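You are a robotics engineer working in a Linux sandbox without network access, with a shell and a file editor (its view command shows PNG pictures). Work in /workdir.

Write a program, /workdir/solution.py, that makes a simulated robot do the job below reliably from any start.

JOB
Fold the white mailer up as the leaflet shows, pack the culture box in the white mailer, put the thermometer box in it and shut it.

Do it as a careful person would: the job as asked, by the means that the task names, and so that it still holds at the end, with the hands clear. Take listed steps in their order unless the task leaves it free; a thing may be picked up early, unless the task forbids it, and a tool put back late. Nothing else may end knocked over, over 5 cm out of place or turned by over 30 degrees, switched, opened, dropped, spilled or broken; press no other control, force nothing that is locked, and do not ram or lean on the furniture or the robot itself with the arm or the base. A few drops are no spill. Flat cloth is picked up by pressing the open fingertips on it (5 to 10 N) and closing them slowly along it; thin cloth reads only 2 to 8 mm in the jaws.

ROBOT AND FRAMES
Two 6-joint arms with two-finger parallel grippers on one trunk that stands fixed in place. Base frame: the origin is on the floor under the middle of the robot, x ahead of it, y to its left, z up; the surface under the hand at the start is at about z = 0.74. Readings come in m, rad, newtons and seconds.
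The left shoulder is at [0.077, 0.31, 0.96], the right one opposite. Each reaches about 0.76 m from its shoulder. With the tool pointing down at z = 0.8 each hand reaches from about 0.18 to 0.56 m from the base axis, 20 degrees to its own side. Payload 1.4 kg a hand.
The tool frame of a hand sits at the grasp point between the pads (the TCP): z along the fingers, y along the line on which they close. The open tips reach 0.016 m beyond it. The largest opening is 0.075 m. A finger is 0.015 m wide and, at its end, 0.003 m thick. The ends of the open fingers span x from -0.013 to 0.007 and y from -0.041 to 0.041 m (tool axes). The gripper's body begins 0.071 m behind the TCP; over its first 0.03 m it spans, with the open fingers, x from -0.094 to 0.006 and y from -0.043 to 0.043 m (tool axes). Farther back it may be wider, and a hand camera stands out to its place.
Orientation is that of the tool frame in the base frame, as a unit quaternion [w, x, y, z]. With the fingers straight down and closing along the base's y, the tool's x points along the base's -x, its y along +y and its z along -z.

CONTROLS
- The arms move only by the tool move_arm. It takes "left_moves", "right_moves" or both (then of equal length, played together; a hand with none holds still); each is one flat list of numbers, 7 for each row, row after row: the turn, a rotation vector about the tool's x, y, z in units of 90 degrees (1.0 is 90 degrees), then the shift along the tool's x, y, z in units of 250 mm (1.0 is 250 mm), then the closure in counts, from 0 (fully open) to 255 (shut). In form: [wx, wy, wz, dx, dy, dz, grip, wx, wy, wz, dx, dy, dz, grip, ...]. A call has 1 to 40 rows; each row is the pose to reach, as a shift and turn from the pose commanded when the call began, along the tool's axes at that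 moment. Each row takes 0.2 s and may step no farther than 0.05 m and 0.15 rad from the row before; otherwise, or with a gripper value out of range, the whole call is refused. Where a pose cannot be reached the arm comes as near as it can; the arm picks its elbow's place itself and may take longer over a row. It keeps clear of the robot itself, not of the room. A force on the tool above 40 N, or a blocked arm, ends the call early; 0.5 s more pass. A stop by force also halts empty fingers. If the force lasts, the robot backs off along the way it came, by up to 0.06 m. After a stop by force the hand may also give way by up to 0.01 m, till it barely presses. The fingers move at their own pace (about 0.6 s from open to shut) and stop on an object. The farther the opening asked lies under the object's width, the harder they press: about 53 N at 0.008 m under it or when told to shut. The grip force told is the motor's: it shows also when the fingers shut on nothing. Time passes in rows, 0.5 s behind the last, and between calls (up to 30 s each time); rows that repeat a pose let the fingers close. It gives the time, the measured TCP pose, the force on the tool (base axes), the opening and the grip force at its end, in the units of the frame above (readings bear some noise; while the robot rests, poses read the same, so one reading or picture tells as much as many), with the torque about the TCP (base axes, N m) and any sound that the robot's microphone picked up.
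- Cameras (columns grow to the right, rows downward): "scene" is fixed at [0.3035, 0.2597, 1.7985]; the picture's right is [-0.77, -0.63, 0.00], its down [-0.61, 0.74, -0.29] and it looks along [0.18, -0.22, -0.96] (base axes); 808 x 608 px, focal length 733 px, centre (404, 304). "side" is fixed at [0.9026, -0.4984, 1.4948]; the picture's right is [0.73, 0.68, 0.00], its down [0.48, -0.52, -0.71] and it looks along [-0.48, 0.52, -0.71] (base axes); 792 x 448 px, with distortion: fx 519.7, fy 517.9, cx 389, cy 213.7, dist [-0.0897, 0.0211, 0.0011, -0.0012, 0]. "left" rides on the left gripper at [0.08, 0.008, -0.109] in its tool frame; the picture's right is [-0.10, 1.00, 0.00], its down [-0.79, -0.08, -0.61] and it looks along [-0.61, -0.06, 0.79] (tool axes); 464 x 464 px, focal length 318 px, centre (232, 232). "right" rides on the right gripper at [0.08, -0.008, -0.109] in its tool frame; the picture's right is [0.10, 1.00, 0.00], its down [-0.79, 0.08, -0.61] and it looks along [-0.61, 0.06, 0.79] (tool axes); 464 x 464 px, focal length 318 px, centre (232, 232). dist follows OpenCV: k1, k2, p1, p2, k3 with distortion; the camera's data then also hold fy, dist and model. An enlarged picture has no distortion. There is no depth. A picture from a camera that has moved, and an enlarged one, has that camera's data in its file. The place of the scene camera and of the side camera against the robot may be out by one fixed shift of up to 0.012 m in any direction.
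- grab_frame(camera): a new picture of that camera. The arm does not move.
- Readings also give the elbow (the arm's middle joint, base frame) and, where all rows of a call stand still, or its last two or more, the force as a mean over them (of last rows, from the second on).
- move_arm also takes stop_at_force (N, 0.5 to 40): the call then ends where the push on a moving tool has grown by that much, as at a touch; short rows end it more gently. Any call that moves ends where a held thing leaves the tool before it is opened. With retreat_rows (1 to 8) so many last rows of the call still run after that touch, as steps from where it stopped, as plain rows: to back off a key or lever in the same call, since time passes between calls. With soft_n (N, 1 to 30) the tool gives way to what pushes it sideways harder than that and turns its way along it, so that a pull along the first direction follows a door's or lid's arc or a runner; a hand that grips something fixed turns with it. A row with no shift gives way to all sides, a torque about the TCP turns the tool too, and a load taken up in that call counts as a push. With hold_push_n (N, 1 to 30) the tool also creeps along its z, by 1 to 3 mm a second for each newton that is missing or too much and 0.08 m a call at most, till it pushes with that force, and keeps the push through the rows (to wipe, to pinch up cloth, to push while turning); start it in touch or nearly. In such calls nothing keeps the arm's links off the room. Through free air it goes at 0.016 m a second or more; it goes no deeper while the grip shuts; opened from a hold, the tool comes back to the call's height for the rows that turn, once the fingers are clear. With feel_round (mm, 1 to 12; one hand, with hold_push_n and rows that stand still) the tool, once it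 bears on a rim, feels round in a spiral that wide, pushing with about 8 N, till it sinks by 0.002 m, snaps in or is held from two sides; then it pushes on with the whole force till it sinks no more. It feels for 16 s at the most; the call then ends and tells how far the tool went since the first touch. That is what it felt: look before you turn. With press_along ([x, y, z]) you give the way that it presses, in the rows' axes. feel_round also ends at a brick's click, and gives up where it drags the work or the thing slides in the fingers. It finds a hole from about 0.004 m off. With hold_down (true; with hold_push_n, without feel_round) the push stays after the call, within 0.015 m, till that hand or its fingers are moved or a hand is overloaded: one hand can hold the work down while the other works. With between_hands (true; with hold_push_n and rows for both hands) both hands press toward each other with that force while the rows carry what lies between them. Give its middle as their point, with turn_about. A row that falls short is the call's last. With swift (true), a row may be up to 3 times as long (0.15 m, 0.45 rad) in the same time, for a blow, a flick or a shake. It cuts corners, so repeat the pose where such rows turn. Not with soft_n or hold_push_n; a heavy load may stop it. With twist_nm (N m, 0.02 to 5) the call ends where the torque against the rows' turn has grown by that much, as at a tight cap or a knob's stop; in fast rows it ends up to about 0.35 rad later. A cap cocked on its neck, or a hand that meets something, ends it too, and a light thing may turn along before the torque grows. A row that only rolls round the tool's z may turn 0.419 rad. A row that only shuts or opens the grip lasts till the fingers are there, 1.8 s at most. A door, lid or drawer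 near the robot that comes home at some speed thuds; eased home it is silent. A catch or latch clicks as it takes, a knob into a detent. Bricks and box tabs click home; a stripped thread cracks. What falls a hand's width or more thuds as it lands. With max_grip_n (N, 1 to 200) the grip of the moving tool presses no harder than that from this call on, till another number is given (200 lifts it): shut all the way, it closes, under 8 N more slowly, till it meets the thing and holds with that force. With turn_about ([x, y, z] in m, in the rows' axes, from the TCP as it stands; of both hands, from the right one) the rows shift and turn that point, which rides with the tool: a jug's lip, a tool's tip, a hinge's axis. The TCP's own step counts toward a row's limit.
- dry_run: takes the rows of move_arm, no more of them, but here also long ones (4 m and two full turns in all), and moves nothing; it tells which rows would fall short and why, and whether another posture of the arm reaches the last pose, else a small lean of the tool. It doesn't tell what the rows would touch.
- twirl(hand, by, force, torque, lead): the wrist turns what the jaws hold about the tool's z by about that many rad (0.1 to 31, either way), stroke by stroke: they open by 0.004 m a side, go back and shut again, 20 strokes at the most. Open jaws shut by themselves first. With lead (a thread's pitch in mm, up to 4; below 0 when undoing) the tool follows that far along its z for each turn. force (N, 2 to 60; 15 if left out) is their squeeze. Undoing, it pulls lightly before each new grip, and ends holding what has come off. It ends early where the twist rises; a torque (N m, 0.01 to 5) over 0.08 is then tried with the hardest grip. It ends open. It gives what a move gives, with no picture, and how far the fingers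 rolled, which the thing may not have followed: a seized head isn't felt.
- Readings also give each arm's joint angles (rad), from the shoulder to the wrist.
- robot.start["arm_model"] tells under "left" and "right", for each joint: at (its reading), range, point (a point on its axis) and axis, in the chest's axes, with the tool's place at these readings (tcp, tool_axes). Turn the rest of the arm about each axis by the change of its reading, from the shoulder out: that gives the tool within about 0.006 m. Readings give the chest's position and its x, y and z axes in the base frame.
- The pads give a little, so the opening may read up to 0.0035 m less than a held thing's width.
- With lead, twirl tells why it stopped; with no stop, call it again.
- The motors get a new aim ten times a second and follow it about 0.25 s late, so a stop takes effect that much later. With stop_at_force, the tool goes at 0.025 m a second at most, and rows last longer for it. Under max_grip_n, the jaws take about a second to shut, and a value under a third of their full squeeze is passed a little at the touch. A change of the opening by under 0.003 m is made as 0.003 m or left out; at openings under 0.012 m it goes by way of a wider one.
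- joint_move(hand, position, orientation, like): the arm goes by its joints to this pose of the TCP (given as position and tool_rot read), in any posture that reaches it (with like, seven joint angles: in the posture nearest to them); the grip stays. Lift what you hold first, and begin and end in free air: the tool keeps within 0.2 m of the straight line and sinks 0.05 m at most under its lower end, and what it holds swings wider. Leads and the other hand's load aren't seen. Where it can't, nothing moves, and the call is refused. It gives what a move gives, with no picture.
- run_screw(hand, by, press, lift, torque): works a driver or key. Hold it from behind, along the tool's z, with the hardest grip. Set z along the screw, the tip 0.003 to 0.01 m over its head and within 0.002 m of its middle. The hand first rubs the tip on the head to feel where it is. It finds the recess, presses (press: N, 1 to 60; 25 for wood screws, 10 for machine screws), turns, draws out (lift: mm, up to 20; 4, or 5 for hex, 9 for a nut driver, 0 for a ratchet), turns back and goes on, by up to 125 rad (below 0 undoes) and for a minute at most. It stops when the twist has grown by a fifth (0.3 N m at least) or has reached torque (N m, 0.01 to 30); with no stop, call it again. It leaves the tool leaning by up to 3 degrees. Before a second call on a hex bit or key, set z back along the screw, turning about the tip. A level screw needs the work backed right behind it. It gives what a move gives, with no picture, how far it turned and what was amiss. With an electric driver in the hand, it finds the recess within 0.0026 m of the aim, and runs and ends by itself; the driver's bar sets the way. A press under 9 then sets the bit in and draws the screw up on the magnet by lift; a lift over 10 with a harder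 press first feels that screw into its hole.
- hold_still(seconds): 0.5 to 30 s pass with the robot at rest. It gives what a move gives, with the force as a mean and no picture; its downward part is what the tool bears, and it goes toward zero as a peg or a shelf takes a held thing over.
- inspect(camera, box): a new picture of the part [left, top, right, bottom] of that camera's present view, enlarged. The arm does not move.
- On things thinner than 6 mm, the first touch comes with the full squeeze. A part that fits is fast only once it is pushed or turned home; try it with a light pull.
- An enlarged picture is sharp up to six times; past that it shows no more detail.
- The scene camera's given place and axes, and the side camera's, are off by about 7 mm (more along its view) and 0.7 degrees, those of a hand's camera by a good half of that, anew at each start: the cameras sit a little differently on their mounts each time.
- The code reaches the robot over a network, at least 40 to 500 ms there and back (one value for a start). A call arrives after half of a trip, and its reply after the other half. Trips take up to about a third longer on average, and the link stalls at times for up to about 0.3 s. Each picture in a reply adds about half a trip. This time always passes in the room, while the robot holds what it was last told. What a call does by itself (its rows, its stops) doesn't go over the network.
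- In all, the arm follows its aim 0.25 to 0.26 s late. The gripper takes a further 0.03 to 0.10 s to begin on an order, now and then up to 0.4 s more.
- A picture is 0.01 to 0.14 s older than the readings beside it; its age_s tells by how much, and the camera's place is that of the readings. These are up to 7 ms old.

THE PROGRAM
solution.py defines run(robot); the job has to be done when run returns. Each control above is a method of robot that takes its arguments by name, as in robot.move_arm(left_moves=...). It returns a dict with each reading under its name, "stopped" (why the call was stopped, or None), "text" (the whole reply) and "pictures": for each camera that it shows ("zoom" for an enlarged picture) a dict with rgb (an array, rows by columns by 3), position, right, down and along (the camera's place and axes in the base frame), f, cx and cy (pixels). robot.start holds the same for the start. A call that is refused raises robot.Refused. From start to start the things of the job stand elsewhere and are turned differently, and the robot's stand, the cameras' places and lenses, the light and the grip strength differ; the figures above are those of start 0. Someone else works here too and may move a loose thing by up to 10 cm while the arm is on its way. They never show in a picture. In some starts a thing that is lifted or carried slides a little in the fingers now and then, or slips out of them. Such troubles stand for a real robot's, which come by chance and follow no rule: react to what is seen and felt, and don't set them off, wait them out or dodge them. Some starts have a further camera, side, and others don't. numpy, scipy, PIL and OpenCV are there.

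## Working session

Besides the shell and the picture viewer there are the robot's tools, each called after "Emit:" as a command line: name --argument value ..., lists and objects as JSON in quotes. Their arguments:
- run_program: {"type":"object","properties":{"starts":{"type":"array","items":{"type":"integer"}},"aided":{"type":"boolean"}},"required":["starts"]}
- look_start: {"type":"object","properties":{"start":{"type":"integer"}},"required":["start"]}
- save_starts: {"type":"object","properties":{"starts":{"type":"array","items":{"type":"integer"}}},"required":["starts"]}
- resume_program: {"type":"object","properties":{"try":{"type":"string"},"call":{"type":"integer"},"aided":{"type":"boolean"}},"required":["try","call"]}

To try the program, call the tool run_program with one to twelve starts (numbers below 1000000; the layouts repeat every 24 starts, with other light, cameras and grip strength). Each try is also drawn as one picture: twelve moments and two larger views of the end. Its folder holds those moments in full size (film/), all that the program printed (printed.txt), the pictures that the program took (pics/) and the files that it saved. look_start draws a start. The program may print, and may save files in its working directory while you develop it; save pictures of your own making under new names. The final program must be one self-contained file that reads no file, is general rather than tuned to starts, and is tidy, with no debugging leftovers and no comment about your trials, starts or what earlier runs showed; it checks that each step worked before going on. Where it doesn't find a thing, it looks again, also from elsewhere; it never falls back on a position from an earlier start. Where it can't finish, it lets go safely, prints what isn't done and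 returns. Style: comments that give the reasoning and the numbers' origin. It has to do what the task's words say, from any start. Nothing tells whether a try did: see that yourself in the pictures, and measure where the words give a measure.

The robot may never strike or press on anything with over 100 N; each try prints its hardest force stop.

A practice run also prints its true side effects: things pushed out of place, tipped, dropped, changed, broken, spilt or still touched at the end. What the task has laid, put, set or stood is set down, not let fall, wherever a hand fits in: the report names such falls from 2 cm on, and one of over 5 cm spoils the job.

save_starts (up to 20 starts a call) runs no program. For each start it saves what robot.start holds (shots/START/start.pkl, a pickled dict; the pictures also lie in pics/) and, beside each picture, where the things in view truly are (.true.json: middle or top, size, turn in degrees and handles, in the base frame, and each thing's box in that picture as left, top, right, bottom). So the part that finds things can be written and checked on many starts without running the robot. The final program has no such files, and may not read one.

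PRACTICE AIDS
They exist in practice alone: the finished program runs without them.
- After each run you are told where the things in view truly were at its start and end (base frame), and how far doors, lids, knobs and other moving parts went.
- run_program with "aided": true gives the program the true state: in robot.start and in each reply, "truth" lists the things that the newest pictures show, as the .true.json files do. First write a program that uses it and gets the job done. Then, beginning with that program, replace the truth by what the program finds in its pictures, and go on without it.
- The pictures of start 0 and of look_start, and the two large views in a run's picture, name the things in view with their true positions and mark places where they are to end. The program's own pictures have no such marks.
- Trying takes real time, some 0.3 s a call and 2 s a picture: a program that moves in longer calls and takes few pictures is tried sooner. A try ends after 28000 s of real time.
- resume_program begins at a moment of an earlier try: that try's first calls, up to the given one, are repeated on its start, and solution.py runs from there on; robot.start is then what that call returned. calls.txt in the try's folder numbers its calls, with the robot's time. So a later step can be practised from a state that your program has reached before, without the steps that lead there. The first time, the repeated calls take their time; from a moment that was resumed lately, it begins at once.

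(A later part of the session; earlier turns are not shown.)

```bash
cd /workdir/src && cat j_pack.py k_push.py
```

```text
from i_plan import *

# ---------------------------------------------------------------- the boxes
# A grip is (degrees by which the hand leans towards its camera, m from the box's middle to the tips).
# In the mailer the hand has to lean by 25 degrees, for the fingers' backs to clear the walls; the
# long box is held a little off its middle, where the fingers come down beside the culture box.
PACKING_GRIPS = {CULTURE: [(25, 0.0)], THERMOMETER: [(25, 0.01)]}
# On the open table any lean will do that keeps the camera and the fingers' backs off it.
FREE_GRIPS = [(lean, 0.0) for lean in (25, 10, 38, -5, -20)]
# The boxes are light cartons; this holds them and leaves no dent.
BOX_GRIP = 14
# The side wall is 67 mm high; the rest is for a box that sags in the fingers.
OVER_WALL = 92


def grip_on(name, lean, along):
    """The tool's pose in the frame of a box: camera towards its +x, fingertips 5 mm above its underside."""
    r = frame(turn(EY, np.radians(lean)) @ -EZ, EX)
    return pose(r, [along, 0, 0.005 - SIZES[name][2] / 2] - TIP_Z * r[:, 2])


def heading_of(t):
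    return np.arctan2(t[1, 0], t[0, 0])


class Packer(Closer):
    """Finds the two boxes, moves them about, and packs them."""

    def __init__(self, robot):
        super().__init__(robot)
        self.boxes, self.packed, self.grip = {}, [], None

    def panels(self):
        return np.array(list(panel_poses(self.base, self.angles).values()))

    def spot(self, name, pic, camera):
        """Note where a picture shows a box, if it shows over half of its outline."""
        t, length, share = seek_box(tinted(pic, name, self.white[camera]), name, self.panels())
        found = share > 0.8 and length > 1.1 * SIZES[name][:2].sum() and 0.1 < t[0, 3] < 0.85 and abs(t[1, 3]) < 0.7
        self.trace_box(name, pic, camera, t, length, share)
        if found:
            self.boxes[name] = t
        return found

    def hand_for(self, name):
        return "left" if self.boxes[name][1, 3] > self.base[1, 3] else "right"

    def find_box(self, name, first):
        """Look for a box from above, with the hand named first and then the other, and with the scene camera."""
        for hand in (first, OTHER[first]):
            for x, y in ((0.28, 0.33), (0.42, 0.36), (0.26, 0.47), (0.3, 0.17)):
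                if self.spot(name, self.overview(hand, x, y), hand):
                    return
            self.park(hand)
            if self.spot(name, self.scene_picture(), "scene"):
                return
        raise Trouble("the %s is not to be seen" % name)

    def in_mailer(self, name):
        return np.all(np.abs(apply(inv(self.base), self.boxes[name][:3, 3])[:2]) < (SIDE_X, FRONT_Y))

    def carried(self, hand, grip, start, end):
        """The best way for a box from one pose on the table to another, held just clear of the
        table and turning either way round: the arm's least ease on it, and the box's poses."""
        ways, change = [], wrap(heading_of(end) - heading_of(start))
        for angle in (change, change - np.sign(change) * 2 * np.pi):
            n = int(max(abs(angle) / 0.25, apart(start, end)[0] / 0.05)) + 1
            way = [pose(turn(EZ, s * angle) @ start[:3, :3], start[:3, 3] + s * (end - start)[:3, 3] + 0.012 * EZ)
                   for s in np.linspace(0, 1, n + 1)]
            ease = min(0.25, *(self.arms[hand].ease(t @ grip) for t in [start, end] + way))
            ways.append((ease - 0.01 * abs(angle), way))
        return max(ways, key=lambda way: way[0])

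    def best_grip(self, name, hand, start, end, grips):
        """The easiest way to take a box that gets it from start to end: the ease, the grip, and the
        box's pose, which may be either way round."""
        options = []
        for grip in (grip_on(name, *numbers) for numbers in grips):
            for t in (start, slid(start, [np.pi, 0, 0])):
                # The camera has to clear the folded mailer.
                x, y, _ = apply(inv(self.base) @ t @ grip, HAND_BODY).T
                fouls = self.degrees("front") > 40 and np.any((np.abs(x) < 0.16) & (y > -0.075) & (y < 0.1))
                options.append((self.carried(hand, grip, t, end)[0] - fouls, grip, t))
        return max(options, key=lambda option: option[0])

    def poking(self, hand, points):
        """Aims with the lowest corner of the shut fingers at these points, as upright as the arm
        reaches with ease, and rolled so that the hand clears the trunk."""
        arm = self.arms[hand]

        def steepest(point, roll):
            for pitch in range(0, 71, 2):
                t = aimed(hand, point, pitch, 0, roll)
                if arm.motor_angles(t)[1] > 0.13:
                    break
            return Aim(t, 0).shifted((point[2] - apply(t, hand_parts(0)[0])[:, 2].min()) * EZ)

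        # Slanted, the fingertip lies lower with its narrow side along the slant.
        slanted = np.abs(flat(points) - SHOULDERS[hand]).max() > 0.43
        return max(([steepest(point, roll) for point in points] for roll in [0, -45, 45, -90, 90][::-1 if slanted else 1]),
                   key=lambda aims: min(0.1, *(arm.ease(aim.t) for aim in aims)))

    def nudge(self, name, hand):
        """Push a box that no grip reaches towards the middle of the arm's reach."""
        t = self.boxes[name]
        wanted = on_table(SHOULDERS[hand] + 0.34 + 0.05j * SIDE[hand]) - t[:3, 3]
        axis = int(abs(wanted @ t[:3, 1]) > 0.7 * abs(wanted @ t[:3, 0]))
        way = t[:3, axis] * np.sign(wanted @ t[:3, axis])
        behind = on_table(flat(t[:3, 3])) - way * (SIZES[name][axis] / 2 + 0.026) + 0.006 * EZ
        aims = self.poking(hand, behind + np.linspace(0, 0.11, 4)[:, None] * way)
        self.follow(0, **{hand: self.flight(hand, aims[0].shifted(0.06 * EZ))})
        self.arrive(hand, aims[0])
        self.go(hand, *aims[1:], step=0.008)
        self.go(hand, aims[-1].shifted(0.06 * EZ - 0.01 * way), step=0.02, rest=0)

    def pick(self, name, hand, end, grips):
        """Grip a box so that it can be carried to end. Returns its pose as it was gripped."""
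        arm, width = self.arms[hand], SIZES[name][1]
        for _ in range(6):
            ease, self.grip, t = self.best_grip(name, hand, self.boxes[name], end, grips)
            if ease < 0.02:
                need(grips is FREE_GRIPS, "the %s cannot be packed from where it lies" % name)
                self.nudge(name, hand)
                self.find_box(name, hand)
                continue
            aim = Aim(t @ self.grip, min(OPEN, width + 0.026))
            self.follow(4, **{hand: self.flight(hand, aim.shifted(0.06 * EZ))})
            # The box may have been moved since it was seen.
            if not self.spot(name, self.hand_picture(hand), hand):
                self.go(hand, aim.shifted(0.12 * EZ), step=0.02, rest=0)
                self.find_box(name, hand)
                continue
            seen = min((slid(self.boxes[name], [flip, 0, 0]) for flip in (0, np.pi)), key=lambda s: apart(s, t)[1])
            if apart(seen, t)[0] > 0.015 or apart(seen, t)[1] > 0.15:
                continue
            aim = Aim(seen @ self.grip, aim.gap)
            self.arrive(hand, aim.shifted(0.02 * EZ))
            self.arrive(hand, aim, step=0.007)
            need(arm.miss()[2] > -0.007, "a finger has come down on the %s" % name)
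            arm.grip_limit = BOX_GRIP
            self.go(hand, Aim(aim.t, 0), rest=6)
            self.rep(hand, "gripped")
            need(abs(1.044 * arm.opening - width) < 0.006 or self.fake, "the %s is not between the fingers" % name)
            arm.carrying = True
            return seen
        raise Trouble("the %s cannot be gripped where it lies" % name)

    def sits_well(self, name, hand):
        """Whether a box is still in the fingers as it was gripped, or else has slid down or tilted."""
        arm = self.arms[hand]
        need(abs(1.044 * arm.opening - SIZES[name][1]) < 0.008, "the %s has slipped out" % name)
        pic, nominal = self.hand_picture(hand), arm.true_pose() @ inv(self.grip)
        t, length, share = fit_box([filled(tinted(pic, name, self.white[hand]))], name, nominal, self.panels(), HELD)
        self.trace_box(name, pic, "held", t, length, share, nominal)
        slide = apply(inv(t), arm.tip()) - apply(inv(nominal), arm.tip())
        well = share > 0.8 and abs(slide[0]) < 0.012 and slide[2] < 0.0065 and apart(t, nominal)[1] < 0.13
        if well:
            self.grip = pose(None, slide[0] * EX) @ self.grip
        return well

    def box_aim(self, name, t, tipped=0.0):
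        """The aim that puts a box at t, or tipped to the mailer's front by some degrees with its lowest corner at that height."""
        box = about(t[:3, 3], self.base[:3, 0], np.radians(tipped)) @ t
        box[2, 3] += corners_of(name, t)[:, 2].min() - corners_of(name, box)[:, 2].min()
        return Aim(box @ self.grip, 0)

    def carry(self, name, hand, end, grips):
        """Take a box to a pose just above end."""
        start = self.pick(name, hand, end, grips)
        aims = [self.box_aim(name, t) for t in self.carried(hand, self.grip, start, end)[1]]
        self.go(hand, aims[0], step=0.005, rest=0)
        self.go(hand, *aims, step=0.016, rest=2)

    def set_down(self, name, hand, aim, room):
        """Lower a box till it stands, and open by room (m) on each side."""
        arm = self.arms[hand]
        self.go(hand, aim, aim.pushing(-2 * EZ), step=0.008, rest=2)
        self.rep(hand, "set down")
        need(arm.miss()[2] > -0.02, "the %s has come down on something" % name)
        arm.carrying = False
        self.go(hand, Aim(aim.t, arm.opening + 2 * room), rest=2)
        arm.grip_limit = 200

    def put_on_table(self, name, hand, t):
        self.set_down(name, hand, self.box_aim(name, t), 0.01)
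        self.go(hand, self.arms[hand].goal.shifted(0.06 * EZ), step=0.016, rest=0)
        self.boxes[name] = t

    def move_box(self, name, end):
        hand = self.hand_for(name)
        self.carry(name, hand, end, FREE_GRIPS)
        self.put_on_table(name, hand, end)

    def berth(self, name, side, x, y, z, base=None):
        """A box's pose in the mailer's frame, from its underside's middle (mm), for the hand of this side."""
        place = np.array([side * x, y, z]) / 1000 + SIZES[name][2] / 2 * EZ
        return (self.base if base is None else base) @ pose(turn(EZ, (1 - side) * np.pi / 2), place)

    def beside(self, name, side, z=0, base=None):
        """Where a box is brought before it is lifted over the side wall."""
        return self.berth(name, side, 135 + 500 * SIZES[name][0], -12, z, base)

    def hoist(self, name, hand):
        """Bring a box up beside the wall. One that has slid in the fingers is set down and gripped anew."""
        side = SIDE_OF[hand]
        for _ in range(4):
            self.carry(name, hand, self.beside(name, side), PACKING_GRIPS[name])
            if self.sits_well(name, hand):
                self.go(hand, self.box_aim(name, self.beside(name, side, OVER_WALL)), step=0.016, rest=2)
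                if self.sits_well(name, hand):
                    return
            self.put_on_table(name, hand, self.beside(name, side))
        raise Trouble("the %s keeps sliding in the fingers" % name)

    def pack(self, name):
        """The culture box goes to the back of the floor and the thermometer box before it."""
        hand = self.hand_for(name)
        side, arm = SIDE_OF[hand], self.arms[hand]
        # The way down, as (x, y, z in mm, degrees tipped). The farther back a box goes, the
        # more the hand has to lean to the front, to keep its wrist off the upright lid.
        if name == CULTURE:
            way = [(33, -5, OVER_WALL, 6), (33, -5, 80, 8), (33, 17, 26, 20), (33, 25, 3, 22)]
        else:
            y = np.clip(1000 * apply(inv(self.base), corners_of(CULTURE, self.boxes[CULTURE]))[:, 1].min() - 21, -26, -16)
            way = [(6, -20, OVER_WALL, 2), (6, y - 3, 26, 3), (6, y - 3, 16, 3), (6, y, 3, 4)]

        def aims():
            return [self.box_aim(name, self.berth(name, side, *key[:3]), key[3]) for key in way]

        self.hoist(name, hand)
        self.go(hand, aims()[0], step=0.016, rest=2)
        # The mailer may have been moved meanwhile.
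        self.look()
        self.arrive(hand, *aims()[:-1])
        self.set_down(name, hand, aims()[-1], 0.004)
        self.go(hand, self.backed(arm.goal, 78), step=0.012, rest=0)
        self.travel(side, self.aside(side, arm.goal), self.ready(side))

    def look_for(self, name):
        """Find the mailer again, and a box: in it first, and else on the table. Notes whether it is packed."""
        hand = self.hand_for(name)
        side = SIDE_OF[hand]
        self.look()
        self.travel(side, self.at(side, (70, -25, 130), (22, 30, -90), 75))
        self.go(hand, self.arms[hand].goal, rest=2)
        if not self.spot(name, self.hand_picture(hand), hand):
            self.find_box(name, hand)
        for side in HAND_AT:
            self.travel(side, self.ready(side))
        if self.in_mailer(name):
            self.packed.append(name)
from j_pack import *


# With the floor's middle here, the front folds clear the trunk and the far ones are within reach.
BEST_X = 0.385


def squared(x):
    """The mailer's pose straight before the robot."""
    return pose(turn(EZ, -np.pi / 2), on_table(x))


class Arranger(Packer):
    """Lays the work out: the blank square before the robot with its lid away from it, the boxes beside it."""

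    def __init__(self, robot):
        super().__init__(robot)
        self.table = self.goal = None

    def map_table(self):
        views = [(self.scene_picture(), self.white["scene"])]
        for hand, name in zip(HANDS, SIZES):
            views.append((self.overview(hand), self.white[hand]))
            if not self.spot(name, views[-1][0], hand):
                self.find_box(name, hand)
            self.park(*HANDS)
        self.table = Table(views, panel_corners(self.base, {}) + [corners_of(*box) for box in self.boxes.items()])
        # While the lid lies flat, the leaflet may keep the blank short of its best place.
        self.goal = max([0.345] + [x for x in BEST_X - np.arange(0, 0.04, 0.005)
                                   if self.table.read(self.table.room, on_table(x - 1j * SPARSE_RIM)).min() > 0.017])

    def laid_out(self, slack=1.0):
        return in_place(flat(self.base[:3, 3]), flat(self.base[:3, 0]), self.goal, slack)

    def pushes(self, boxes):
        """Pushes that keep clear of the leaflet and of these boxes."""
        room = self.table.distances(1 - self.table.drawn([corners_of(name, self.boxes[name]) for name in boxes]))
        return plan_pushes(self.table, np.minimum(room, self.table.room), flat(self.base[:3, 3]), flat(self.base[:3, 0]), self.goal)

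    def swept(self):
        """Points that the blank's rim passes on the shortest way to its place."""
        pts = [self.goal - 1j * SPARSE_RIM]
        for _, k, j, place, heading in [] if self.laid_out() else self.pushes([]):
            pts.append((place + heading * (PUSH_PLACE[k, :j + 1, None] + PUSH_HEADING[k, :j + 1, None] * SPARSE_RIM)).ravel())
        return np.concatenate(pts)

    def suits(self, name, t, swept, spare):
        """Whether a box at t would be out of the way, and could be packed from there, with spare (m) left over."""
        hand = self.hand_for(name)
        rim = flat(apply(t, box_corners(np.linspace(-0.5, 0.5, 5), (-0.5, 0.5), (0,)) * SIZES[name]))
        end = self.beside(name, SIDE_OF[hand], 0, squared(BEST_X))
        # While they fold, the hands come down to the boxes' height 0.28 m to the side, and 0.36 m at the side flaps.
        clear = not len(swept) or (np.abs(rim[:, None] - swept).min() > 0.04 + spare and np.all(
            np.abs(rim.imag) - spare > np.where(np.abs(rim.real - BEST_X) < 0.065 + spare, 0.37, 0.295)))
        return (clear and self.table.read(self.table.inset, on_table(rim)).min() > 0.014 + spare
                and self.best_grip(name, hand, t, end, PACKING_GRIPS[name])[0] > 0.07 + 6 * spare)

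    def better_place(self, name, swept):
        """The nearest place that suits a box; None if it lies at one, or if there is none."""
        hand, box = self.hand_for(name), self.boxes[name]
        if self.suits(name, box, swept, 0):
            return None
        # The camera is to face the robot there, more or less.
        spots = [pose(turn(EZ, np.pi + SIDE[hand] * yaw), [x, y * SIDE[hand], box[2, 3]])
                 for x in np.arange(0.26, 0.53, 0.02) for y in np.arange(0.34, 0.52, 0.02) for yaw in (-0.5, 0, 0.5, 1)]
        spots.sort(key=lambda t: apart(t, box)[0] - 0.5 * abs(t[1, 3]))
        return next((t for spare in (0.013, 0.005) for t in spots if self.suits(name, t, swept, spare)), None)

    def push_blank(self):
        """Plan the pushes anew and make the first of them."""
        plan = self.pushes(self.boxes)
        need(plan, "there is no room to push the blank")
        hand, k, j, place, heading = plan[0]
        arm = self.arms[hand]
        aims = self.poking(hand, on_table(place + heading * np.r_[PUSH_START[k], PUSH_TIP[k, :j + 1]]))
        self.follow(0, **{hand: self.flight(hand, aims[0].shifted(0.05 * EZ))})
        self.arrive(hand, aims[0].shifted(0.008 * EZ), step=0.016)
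        # The edge is 3 mm high, so the tip slides on the table, with 3 N; its drag is made up for as it shows.
        self.go(hand, aims[0], aims[0].pushing(-3 * EZ), step=0.003)
        path, drag = through(aims[0], aims[1:], 0.01), 2.5
        steps = [(b, unit(b.tip() - a.tip())) for a, b in zip([aims[0]] + path, path)]

        def slide(part):
            self.follow(**{hand: [aim.pushing(drag * way - 3 * EZ) for aim, way in part]})
            return np.clip(drag + 0.5 * arm.shortfall() @ part[-1][1], 0, 5)

        for i in range(0, len(steps), 6):
            drag = slide(steps[i:i + 6])
        for _ in range(2):
            if arm.miss() @ steps[-1][1] > 0.004:
                drag = slide(steps[-1:])
        self.resume(hand)
        self.go(hand, arm.goal.shifted(0.05 * EZ - 0.008 * steps[-1][1]), step=0.02, rest=0)
        self.park(hand)
        self.expected = (place + heading * PUSH_PLACE[k, j], heading * PUSH_HEADING[k, j], len(plan), hand, k, TRAVELS[j])

    def drag_mailer(self):
        """Once the front wall is up, it is the handle by which the mailer is brought back to its place."""
        side = 1 if self.base[1, 3] < 0 else -1
        self.hold_front(side, 0)
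        start, aims = self.base, []
        for s in np.linspace(0, 1, 9):
            self.base = blend(start, squared(self.goal), s)
            aims.append(self.on_front(side))
        self.go(HAND_AT[side], *aims, step=0.008, rest=2)
        self.leave_front(side)
```

```bash
cd /workdir/src && cat e_survey.py c_things.py i_plan.py
```

```text
from d_rig import *


def aimed(hand, point, pitch=0.0, lean=0.0, roll=0.0):
    """Tool pose with the fingertips at point: straight down and facing away from the
    shoulder, then pitched outwards, leant sideways and rolled (degrees, mirrored for the right)."""
    s = SIDE[hand]
    yaw = np.arctan2(point[1] - 0.3 * s, point[0] - 0.06)
    a, b, c = np.radians([pitch, lean, roll])
    r = turn(EZ, yaw) @ turn(EY, -a) @ turn(EX, s * b) @ turn(EZ, s * c) @ R_DOWN
    return pose(r, np.asarray(point, float) - TIP_Z * r[:, 2])


def lowest(t, opening=0.075):
    return min(apply(t, p)[:, 2].min() for p in hand_parts(opening))


def parked(hand):
    return Aim(aimed(hand, [0.2, 0.55 * SIDE[hand], 0.95]), OPEN)


class Survey(Rig):
    """Finds the blank and uses it as the target on which arms and cameras are calibrated."""

    # (pitch, lean, roll) in degrees and height of the tips: spread over the postures of the job
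    VIEWS = [(0, 0, 0, 0.22), (-10, 20, 60, 0.12), (25, 35, 100, 0.08), (45, 0, 50, 0.07), (10, -35, 20, 0.07),
             (35, -30, -40, 0.08), (0, -10, -100, 0.07), (30, 25, -80, 0.08), (-10, 30, -20, 0.06), (15, 0, 10, 0.05)]

    def __init__(self, robot):
        super().__init__(robot)
        self.scene = Picture(robot.start["pictures"]["scene"])
        self.base = pose(None, [0.45, 0, TABLE])
        self.white = {}

    def scene_picture(self, pts=None, margin=15):
        """A picture of the scene camera, enlarged round these points."""
        if pts is None:
            pic = Picture(self.robot.grab_frame(camera="scene")["pictures"]["scene"])
        else:
            uv = self.scene.project(pts)
            h, w = self.scene.hidden.shape
            low = np.clip(uv.min(0) - margin, 0, [w - 40, h - 40])
            high = np.clip(uv.max(0) + margin, low + 40, [w, h])
            pic = Picture(self.robot.inspect(camera="scene", box=[int(v) for v in (*low, *high)])["pictures"]["zoom"])
        pic.pose = self.scene.pose
        for hand in HANDS:
            pic.hide(self.body(hand), int(0.006 * pic.f))
        return pic

    def flight(self, hand, target):
        """A long way through free air. It stays 0.05 m over the table and 0.02 m ahead of the
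        trunk, or as far off as its ends."""
        arm = self.arms[hand]
        floor = min(TABLE + 0.05, lowest(arm.goal.t), lowest(target.t))
        gap = min(0.02, arm.trunk_gap(arm.goal.t), arm.trunk_gap(target.t))
        return [aim.shifted([max(0.0, gap - arm.trunk_gap(aim.t)), 0, max(0.0, floor - lowest(aim.t))])
                for aim in self.swing(hand, target)]

    def park(self, *hands):
        self.follow(**{hand: self.flight(hand, parked(hand)) for hand in hands})

    def view_of_blank(self, hand, pitch, lean, roll, height):
        """The reachable pose of this posture whose picture would fix the camera best."""
        arm, best = self.arms[hand], (-np.inf, None)
        for x in np.arange(0.24, 0.5, 0.04):
            for y in np.arange(-0.15, 0.26, 0.05):
                t = aimed(hand, [x, y * SIDE[hand], TABLE + height], pitch, lean, roll)
                if arm.ease(t) < 0.12:
                    continue
                t[2, 3] += max(0.0, TABLE + 0.05 - lowest(t))
                p = apply(inv(t @ arm.mount) @ self.base, RIM)
                uv = p[:, :2] / p[:, 2:]
                seen = (p[:, 2] > 0) & (np.abs(uv).max(1) < 0.68) & (uv[:, 1] < 0.6 * np.abs(uv[:, 0]) - 0.1)
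                if seen.sum() > 30:
                    score = np.log(np.sum(1 / p[seen, 2] ** 2)) + np.linalg.slogdet(np.cov(uv[seen].T))[1]
                    best = max(best, (score, t), key=lambda c: c[0])
        return best[1]

    def measure_camera(self, pic):
        """Place a hand camera on the blank; a poor fit is begun again from other headings."""
        told = pic.pose
        seeds = sorted(((a, b) for a in range(-2, 3) for b in range(-2, 3)), key=lambda s: np.hypot(*s))
        for a, b in seeds:
            pic.pose = told @ twist([0.09 * a, 0.09 * b, 0, 0, 0, 0])
            information, share = place_camera(pic, self.base)
            if share > 0.85:
                return information
        return None

    def calibrate(self, hand, told):
        """Look at the blank from several postures; returns whether they agree on the arm's errors."""
        arm = self.arms[hand]
        arm.errors, arm.mount, views, shots = arm.MEAN.copy(), told, [], []
        self.resume(hand)
        for k, posture in enumerate(self.VIEWS):
            t = self.view_of_blank(hand, *posture)
            if t is None:
                continue
            self.follow(4, **{hand: self.flight(hand, Aim(t, OPEN * (1 - k % 2)))})
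            self.learn_friction(hand)
            pic = self.hand_picture(hand)
            shots.append((pic, arm.opening))
            information = self.measure_camera(pic)
            if information is not None:
                views.append((arm.q, arm.heading, pic.pose, information))
                self.white.setdefault(hand, board_colour(pic, self.base))
                if len(views) in (1, 3):
                    arm.calibrate(told, fit_mount(shots, told), views)
                    self.resume(hand)
        misfit = arm.calibrate(told, fit_mount(shots, told), views)
        self.resume(hand)
        self.park(hand)
        self.trace_calibration(hand, views, misfit)
        return len(views) >= 5 and misfit < 3

    def overview(self, hand, x=0.28, y=0.33):
        """A picture of the table from above and some 0.3 m ahead; y counts towards the hand's own side."""
        self.follow(4, **{hand: self.flight(hand, Aim(aimed(hand, [x, y * SIDE[hand], TABLE + 0.24], 9), OPEN))})
        return self.hand_picture(hand)

    def find_blank(self):
        """Find the flat blank anywhere on the table. Returns an enlarged picture of it, whose
        camera has been moved to where it fits best."""
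        for hand in (None, *HANDS):
            pic = self.overview(hand, y=0.1) if hand else self.scene_picture()
            base = place_blank(pic, find_mailer(pic, self.base, {}, 180))
            if hand:
                self.park(hand)
            pic = self.scene_picture(apply(base, RIM))
            base = place_blank(pic, base, (40, 20, 12, 6, 6))
            if place_camera(pic, base, (10, 6, 3, 3))[1] > 0.6:
                self.base = base
                return pic
        raise Trouble("the blank is not to be seen")

    def survey(self):
        for hand in HANDS:
            self.take_over(hand)
        self.park(*HANDS)
        # The blank is known to lie flat on the table, which sets the scene camera's tilt and height right.
        pic = self.find_blank()
        self.scene.pose = pic.pose
        self.white["scene"] = board_colour(pic, self.base)
        for hand in HANDS:
            told = self.arms[hand].mount
            for attempt in (1, 2, 3):
                before, agreed = self.base, self.calibrate(hand, told)
                self.find_blank()
                if agreed and np.abs(apply(self.base, RIM) - apply(before, RIM)).max() < 0.002:
                    break
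                need(attempt < 3, "the %s arm cannot be calibrated on the blank" % hand)
        self.recentre()

    def recentre(self):
        """So far all places are as the scene camera has them, some centimetres off. What counts
        for the reach is where the arms stand, so the frame is shifted to them."""
        shift = np.mean([arm.errors[21:] for arm in self.arms.values()], 0) * [1, 1, 0]
        self.scene.pose, self.base = pose(None, -shift) @ self.scene.pose, pose(None, -shift) @ self.base
        for hand, arm in self.arms.items():
            arm.errors[21:] -= shift
            self.resume(hand)
from c_shape import *

# --------------------------------------------------------------- the boxes
# A box's frame lies in its middle, x along its length. Sizes (m) were measured in pictures.
CULTURE, THERMOMETER = "culture box", "thermometer box"
SIZES = {CULTURE: np.array([0.085, 0.052, 0.018]), THERMOMETER: np.array([0.14, 0.032, 0.018])}
# Which of a twist's six numbers are free: for a box that lies flat, and for one between the pads.
LYING, HELD = [2, 3, 4], [1, 3, 4, 5]


def corners_of(name, t):
    return apply(t, box_corners(*[(-s / 2, s / 2) for s in SIZES[name]]))


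def hues(pic, white):
    """Logarithms of red, green and blue against the board's white; the offset quiets the grain in the dark."""
    return np.moveaxis(np.log(cv2.GaussianBlur(pic.rgb.astype(np.float32), (0, 0), 0.8) / white + 0.1), -1, 0)


def tinted(pic, name, white):
    """A copy of a picture that is bright where it shows a box's colour. Pink is the only colour here
    with much red and more blue than green, and the box's green the only one with little of both."""
    r, g, b = hues(pic, white)
    strength = np.minimum(r - g - 0.15, 2.5 * (b - g + 0.08)) if name == CULTURE else np.minimum(g - r, 2.5 * (g - b - 0.05))
    view = copy.copy(pic)
    view.blue = (200 * np.clip(strength / 0.4, 0, 1)).astype(np.float32)
    return view


def filled(view):
    """A tinted view with its largest patch filled in, as the print on a label has the box's colour."""
    mask = (view.blue > 50).astype(np.uint8)
    labels = cv2.connectedComponents(cv2.dilate(mask, np.ones((7, 7), np.uint8)))[1] * mask
    if mask.any():
        uv = np.argwhere(labels == np.bincount(labels[labels > 0]).argmax())[:, ::-1]
        hull = cv2.fillConvexPoly(np.zeros_like(view.blue), cv2.convexHull(uv.astype(np.int32)), 200)
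        view.blue = np.maximum(view.blue, cv2.blur(cv2.erode(hull, np.ones((3, 3))), (3, 3)))
    return view


def box_outline(pic, name, t, mailer):
    """Points on a box's outline that the mailer does not hide, their pixels, and the outward normals there."""
    corners = corners_of(name, t)
    ring = corners[cv2.convexHull(pic.project(corners).astype(np.float32), returnPoints=False).ravel()]
    pts, tangents = [], []
    for a, b in zip(ring, np.roll(ring, -1, 0)):
        n = int(np.linalg.norm(b - a) / 0.004)
        pts += [a + (b - a) * (i + 0.5) / n for i in range(n)]
        tangents += [unit(b - a)] * n
    pts = np.array(pts)
    uv, n = picture_normals(pic, pts, pts - t[:3, 3], np.array(tangents))
    shown = pic.usable(uv) & (board_depth(pic, mailer, uv) > apply(inv(pic.pose), pts)[:, 2] - 0.006)
    return pts[shown], uv[shown], n[shown]


def fit_box(views, name, t, mailer, free=LYING, reaches=(0.02, 0.012, 0.006, 0.003, 0.003)):
    """Move a box till its outline fits the tinted views; each reach is in m. Returns its pose,
    the length of outline (m) that was found, and the share which that is of the part in view."""
    def moved(v):
        full = np.zeros(6)
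        full[free] = v
        return t @ twist(full)

    sigma = np.array([0.3] * 3 + [0.02] * 3)[free]
    for reach in reaches:
        found = []
        for view in views:
            pts, uv, n = box_outline(view, name, t, mailer)
            if len(pts) > 5:
                pixel = np.linalg.norm(t[:3, 3] - view.pose[:3, 3]) / view.f
                seen, ok = seek_rim(view, uv, n, int(np.clip(reach / pixel, 2, 40)))
                found.append((view, pts[ok], seen[ok], n[ok], pixel))
        if sum(len(f[1]) for f in found) < 8:
            return t, 0.0, 0.0
        x, _ = solve(lambda v: np.concatenate([pixel * np.sum((view.project(apply(moved(v) @ inv(t), pts)) - seen) * n, 1)
                                               for view, pts, seen, n, pixel in found]),
                     np.zeros(len(free)), lambda v: v / sigma, reach / 3, 3)
        t = moved(x)
    strength = np.concatenate([step_strength(view, *box_outline(view, name, t, mailer)[1:], max(1.5, 0.0015 / pixel))
                               for view, *_, pixel in found])
    return t, 0.004 * strength.sum(), strength.sum() / max(1, len(strength))


def seek_box(view, name, mailer):
    """The best fit of a box, lying at the table's height, to any patch of its colour in a tinted view."""
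    size = SIZES[name]
    mask = ((view.blue > 70) & (view.hidden == 0)).astype(np.uint8)
    count, labels = cv2.connectedComponents(cv2.dilate(mask, np.ones((9, 9), np.uint8)))
    best = (None, 0.0, 0.0)
    for label in np.argsort(-np.bincount(labels[mask > 0], minlength=count))[:4]:
        uv = np.argwhere((labels == label) & (mask > 0))[:, ::-1]
        if len(uv) < 25:
            continue
        middle, sides, angle = cv2.minAreaRect(view.on_plane(uv, TABLE + 0.7 * size[2])[:, :2].astype(np.float32))
        if not 0.02 < max(sides) < size[0] + 0.06:
            continue
        for k in (0, 1):
            # Part of the box may be hidden, at either end.
            t, short = pose(turn(EZ, np.radians(angle + 90 * k)), [*middle, TABLE + size[2] / 2]), size[0] - sides[k]
            for shift in (0,) if short < 0.015 else (-short / 2, short / 2):
                if sides[1 - k] < size[1] + 0.035:
                    fit = fit_box([view], name, slid(t, [0, shift, 0]), mailer)
                    best = max(best, fit, key=lambda f: f[1] * f[2] ** 2)
    return best


# --------------------------------------------------------------- the table
class Table:
    """A map of the table: where its wood reaches, and what stands on it beyond the job's things."""

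    CELL = 0.005

    def __init__(self, views, covered):
        """views are (picture, white) pairs; covered are the outlines of things that lie on the table."""
        self.grid = top_view(self.CELL)
        wood, seen = np.zeros((2, *self.grid.shape[:2]), bool)
        for pic, white in views:
            uv = pic.project(self.grid)
            r, g, b = (sample(channel.astype(np.float32), uv) for channel in hues(pic, white))
            known = pic.usable(uv) & (apply(inv(pic.pose), self.grid)[..., 2] > 0.1)
            wood |= known & (r - b > 0.25) & (g - b > 0.07) & (r - g > 0.08)
            seen |= known
        things = self.drawn(covered)
        wood = cv2.morphologyEx(wood.astype(np.uint8), cv2.MORPH_OPEN, np.ones((5, 5), np.uint8))
        # The table is the wood that lies round the things, and it has no bays.
        labels = cv2.connectedComponents(wood | cv2.dilate(things, np.ones((7, 7), np.uint8)))[1]
        mine = np.isin(labels, labels[things > 0]) & (wood > 0)
        top = self.drawn([self.grid[mine]])
        other = seen & (wood == 0) & (cv2.dilate(things, np.ones((7, 7), np.uint8)) == 0) & (self.grid[..., 0] > 0.55)
        other = cv2.morphologyEx(other.astype(np.uint8), cv2.MORPH_OPEN, np.ones((5, 5), np.uint8))
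        self.inset, self.room = self.distances(top), self.distances(1 - other)

    def cells(self, pts):
        return np.clip(np.round((pts[..., :2] - self.grid[0, 0, :2]) / self.CELL), 0,
                       np.array(self.grid.shape[1::-1]) - 1).astype(np.int32)

    def drawn(self, outlines):
        mask = np.zeros(self.grid.shape[:2], np.uint8)
        for outline in outlines:
            cv2.fillConvexPoly(mask, cv2.convexHull(self.cells(outline)), 1)
        return mask

    def distances(self, mask):
        return self.CELL * cv2.distanceTransform(mask, cv2.DIST_L2, 5)

    def read(self, field, pts):
        cells = self.cells(pts)
        return field[cells[..., 1], cells[..., 0]]
from h_lid import *

# ------------------------------------------------ pushing the blank into place
# The flat blank cannot be gripped, and a finger pressed on it slips; so it is pushed by its edges.
# It slides slowly, so a push f at r from its centroid moves it along f and turns it by r x f / RHO^2.
# Poses on the table are complex numbers here: a place and a heading of length 1.
CENTROID, RHO = 0.07j, 0.17
TRAVELS = np.array([3, 6, 10, 15, 22, 32, 45, 62, 82, 105, 130, 160, 195]) / 1000
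# A fingertip is about 5 mm in radius, and is set down this far off the edge.
TIP_RADIUS, RUN_UP = 0.005, 0.012
SHOULDERS = {hand: 0.06 + 0.3j * SIDE[hand] for hand in HANDS}


def flat(pts):
    return pts[..., 0] + 1j * pts[..., 1]


def on_table(z):
    return np.stack([np.real(z), np.imag(z), np.full(np.shape(z), TABLE)], -1)


def make_pushes():
    """All pushes, in the frame of the blank before them: where the fingertip is set down and, for
    each of TRAVELS, the blank's place and heading, and the tip's place and way."""
    # Straight pieces of the outline with room for a finger: (x, y in mm, outward normal in degrees).
    edges = [(28, -124.7, -90), (75, -124.7, -90), (118, -121.5, -87), (157.9, -92, 0), (190, -58, -87), (220, -56.6, -87),
             (238, -32.4, 0), (234.9, 0, 0), (238, 32.4, 0), (220, 56.6, 87), (190, 58, 87), (157.9, 92, 0),
             (139, 166.5, -32), (146.5, 199, 0), (125, 226.8, 70), (87.6, 266, 0), (45, 302, 90)]
    edges += [(-x, y, 180 - a) for x, y, a in edges]
    # Friction on the edge holds up to 26 degrees off its normal; half of that is left for errors.
    x, y, a, slant = np.array([(*edge, slant) for edge in edges for slant in (-13, 0, 13)]).T[..., None]
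    normal = np.exp(1j * np.radians(a))
    touch, force = (x + 1j * y) / 1000, -normal * np.exp(1j * np.radians(slant))
    spin = (np.conj(touch - CENTROID) * force).imag / RHO ** 2 + 1e-6
    way = force + 1j * spin * (touch - CENTROID)
    heading = np.exp(1j * spin * TRAVELS / np.abs(way))
    place = (CENTROID + 1j * force / spin) * (1 - heading)
    tip = touch + TIP_RADIUS * normal
    return tip + RUN_UP * normal, place, heading, place + heading * tip, heading * way / np.abs(way)


PUSH_START, PUSH_PLACE, PUSH_HEADING, PUSH_TIP, PUSH_WAY = make_pushes()
SPARSE_RIM = flat(blank_outline(0.045)[0])
SPARSE_RIM = SPARSE_RIM[(np.abs(SPARSE_RIM.real) > 0.135) | (np.abs(SPARSE_RIM.imag - 0.06) > 0.16)]


def in_place(place, heading, goal, slack=1.0):
    """Whether the mailer lies where the folds have room: within 11 mm along x, 22 mm across and 5 degrees."""
    off = place - goal
    return np.max(np.abs([off.real / 0.011, off.imag / 0.022, np.angle(1j * heading) / 0.087]), 0) < slack


def plan_pushes(table, room, place, heading, goal, width=120):
    """Beam search for the fewest pushes that bring the blank to goal with its lid straight ahead.
    room is the map of distances to obstacles. Each push is (hand, number, travel's number, place, heading)."""
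    def clearance(places, headings):
        rim = places[..., None] + headings[..., None] * SPARSE_RIM
        # The robot's stand begins behind x = 0.08.
        return np.minimum(table.read(room, on_table(rim)), rim.real - 0.08).min(-1)

    wanted = min(0.025, *clearance(np.array([place, goal]), np.array([heading, -1j]))) - 0.003
    places, headings, plans, nearest = np.array([place]), np.array([heading]), [[]], (np.inf, [])
    for _ in range(7):
        p, h = places[:, None, None], headings[:, None, None]
        tips, ways = p + h * np.concatenate([PUSH_START, PUSH_TIP], 1), h * np.concatenate([PUSH_WAY[:, :1], PUSH_WAY], 1)
        pts = on_table(tips)
        free = (table.read(table.inset, pts) > 0.015) & (table.read(room, pts) > 0.04) & (tips.real > 0.21)
        radii = []
        for shoulder in SHOULDERS.values():
            # Far out the fingers have to slant outwards; pushed that way, their tip would dig in.
            r = np.abs(tips - shoulder)
            outwards = (ways * np.conj(tips - shoulder)).real / r
            radii.append(np.maximum.accumulate(np.where((r > 0.19) & (r < np.where(outwards > 0.3, 0.47, 0.57)), r, np.inf), 2))
        free = np.logical_and.accumulate(free & np.isfinite(np.min(radii, 0)), 2)[..., 1:]
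        after, turned = p + h * PUSH_PLACE, h * PUSH_HEADING
        free[free] = (clearance(after[free], turned[free]) > wanted) & (
            table.read(table.inset, on_table(after[free] + turned[free] * CENTROID)) > 0.07)
        found = np.argwhere(np.logical_and.accumulate(free, 2))
        if not len(found):
            break
        after, turned = after[tuple(found.T)], turned[tuple(found.T)]
        off, angle = after - goal + CENTROID * (turned + 1j), np.angle(1j * turned)
        distance = np.hypot(np.abs(off), 1.3 * RHO * angle)
        # Of poses that are much alike only the best goes on, so that detours get their turn.
        grain = 2.0 ** np.round(np.log2(0.004 + distance / 8))
        cells = np.round(np.c_[off.real, off.imag, RHO * angle] / grain[:, None]) @ [1, 1e3, 1e6] + grain
        order = np.argsort(distance)
        order = order[np.sort(np.unique(cells[order], return_index=True)[1])[:width]]
        plans = [plans[i] + [(HANDS[int(radii[1][i, k, j + 1] < radii[0][i, k, j + 1])], k, j, places[i], headings[i])]
                 for i, k, j in found[order]]
        places, headings = after[order], turned[order]
        done = np.flatnonzero(in_place(places, headings, goal, 0.45))
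        if len(done):
            return plans[done[0]]
        nearest = min(nearest, (distance.min() + 0.003 * len(plans[0]), plans[0]), key=lambda c: c[0])
    return nearest[1]
```

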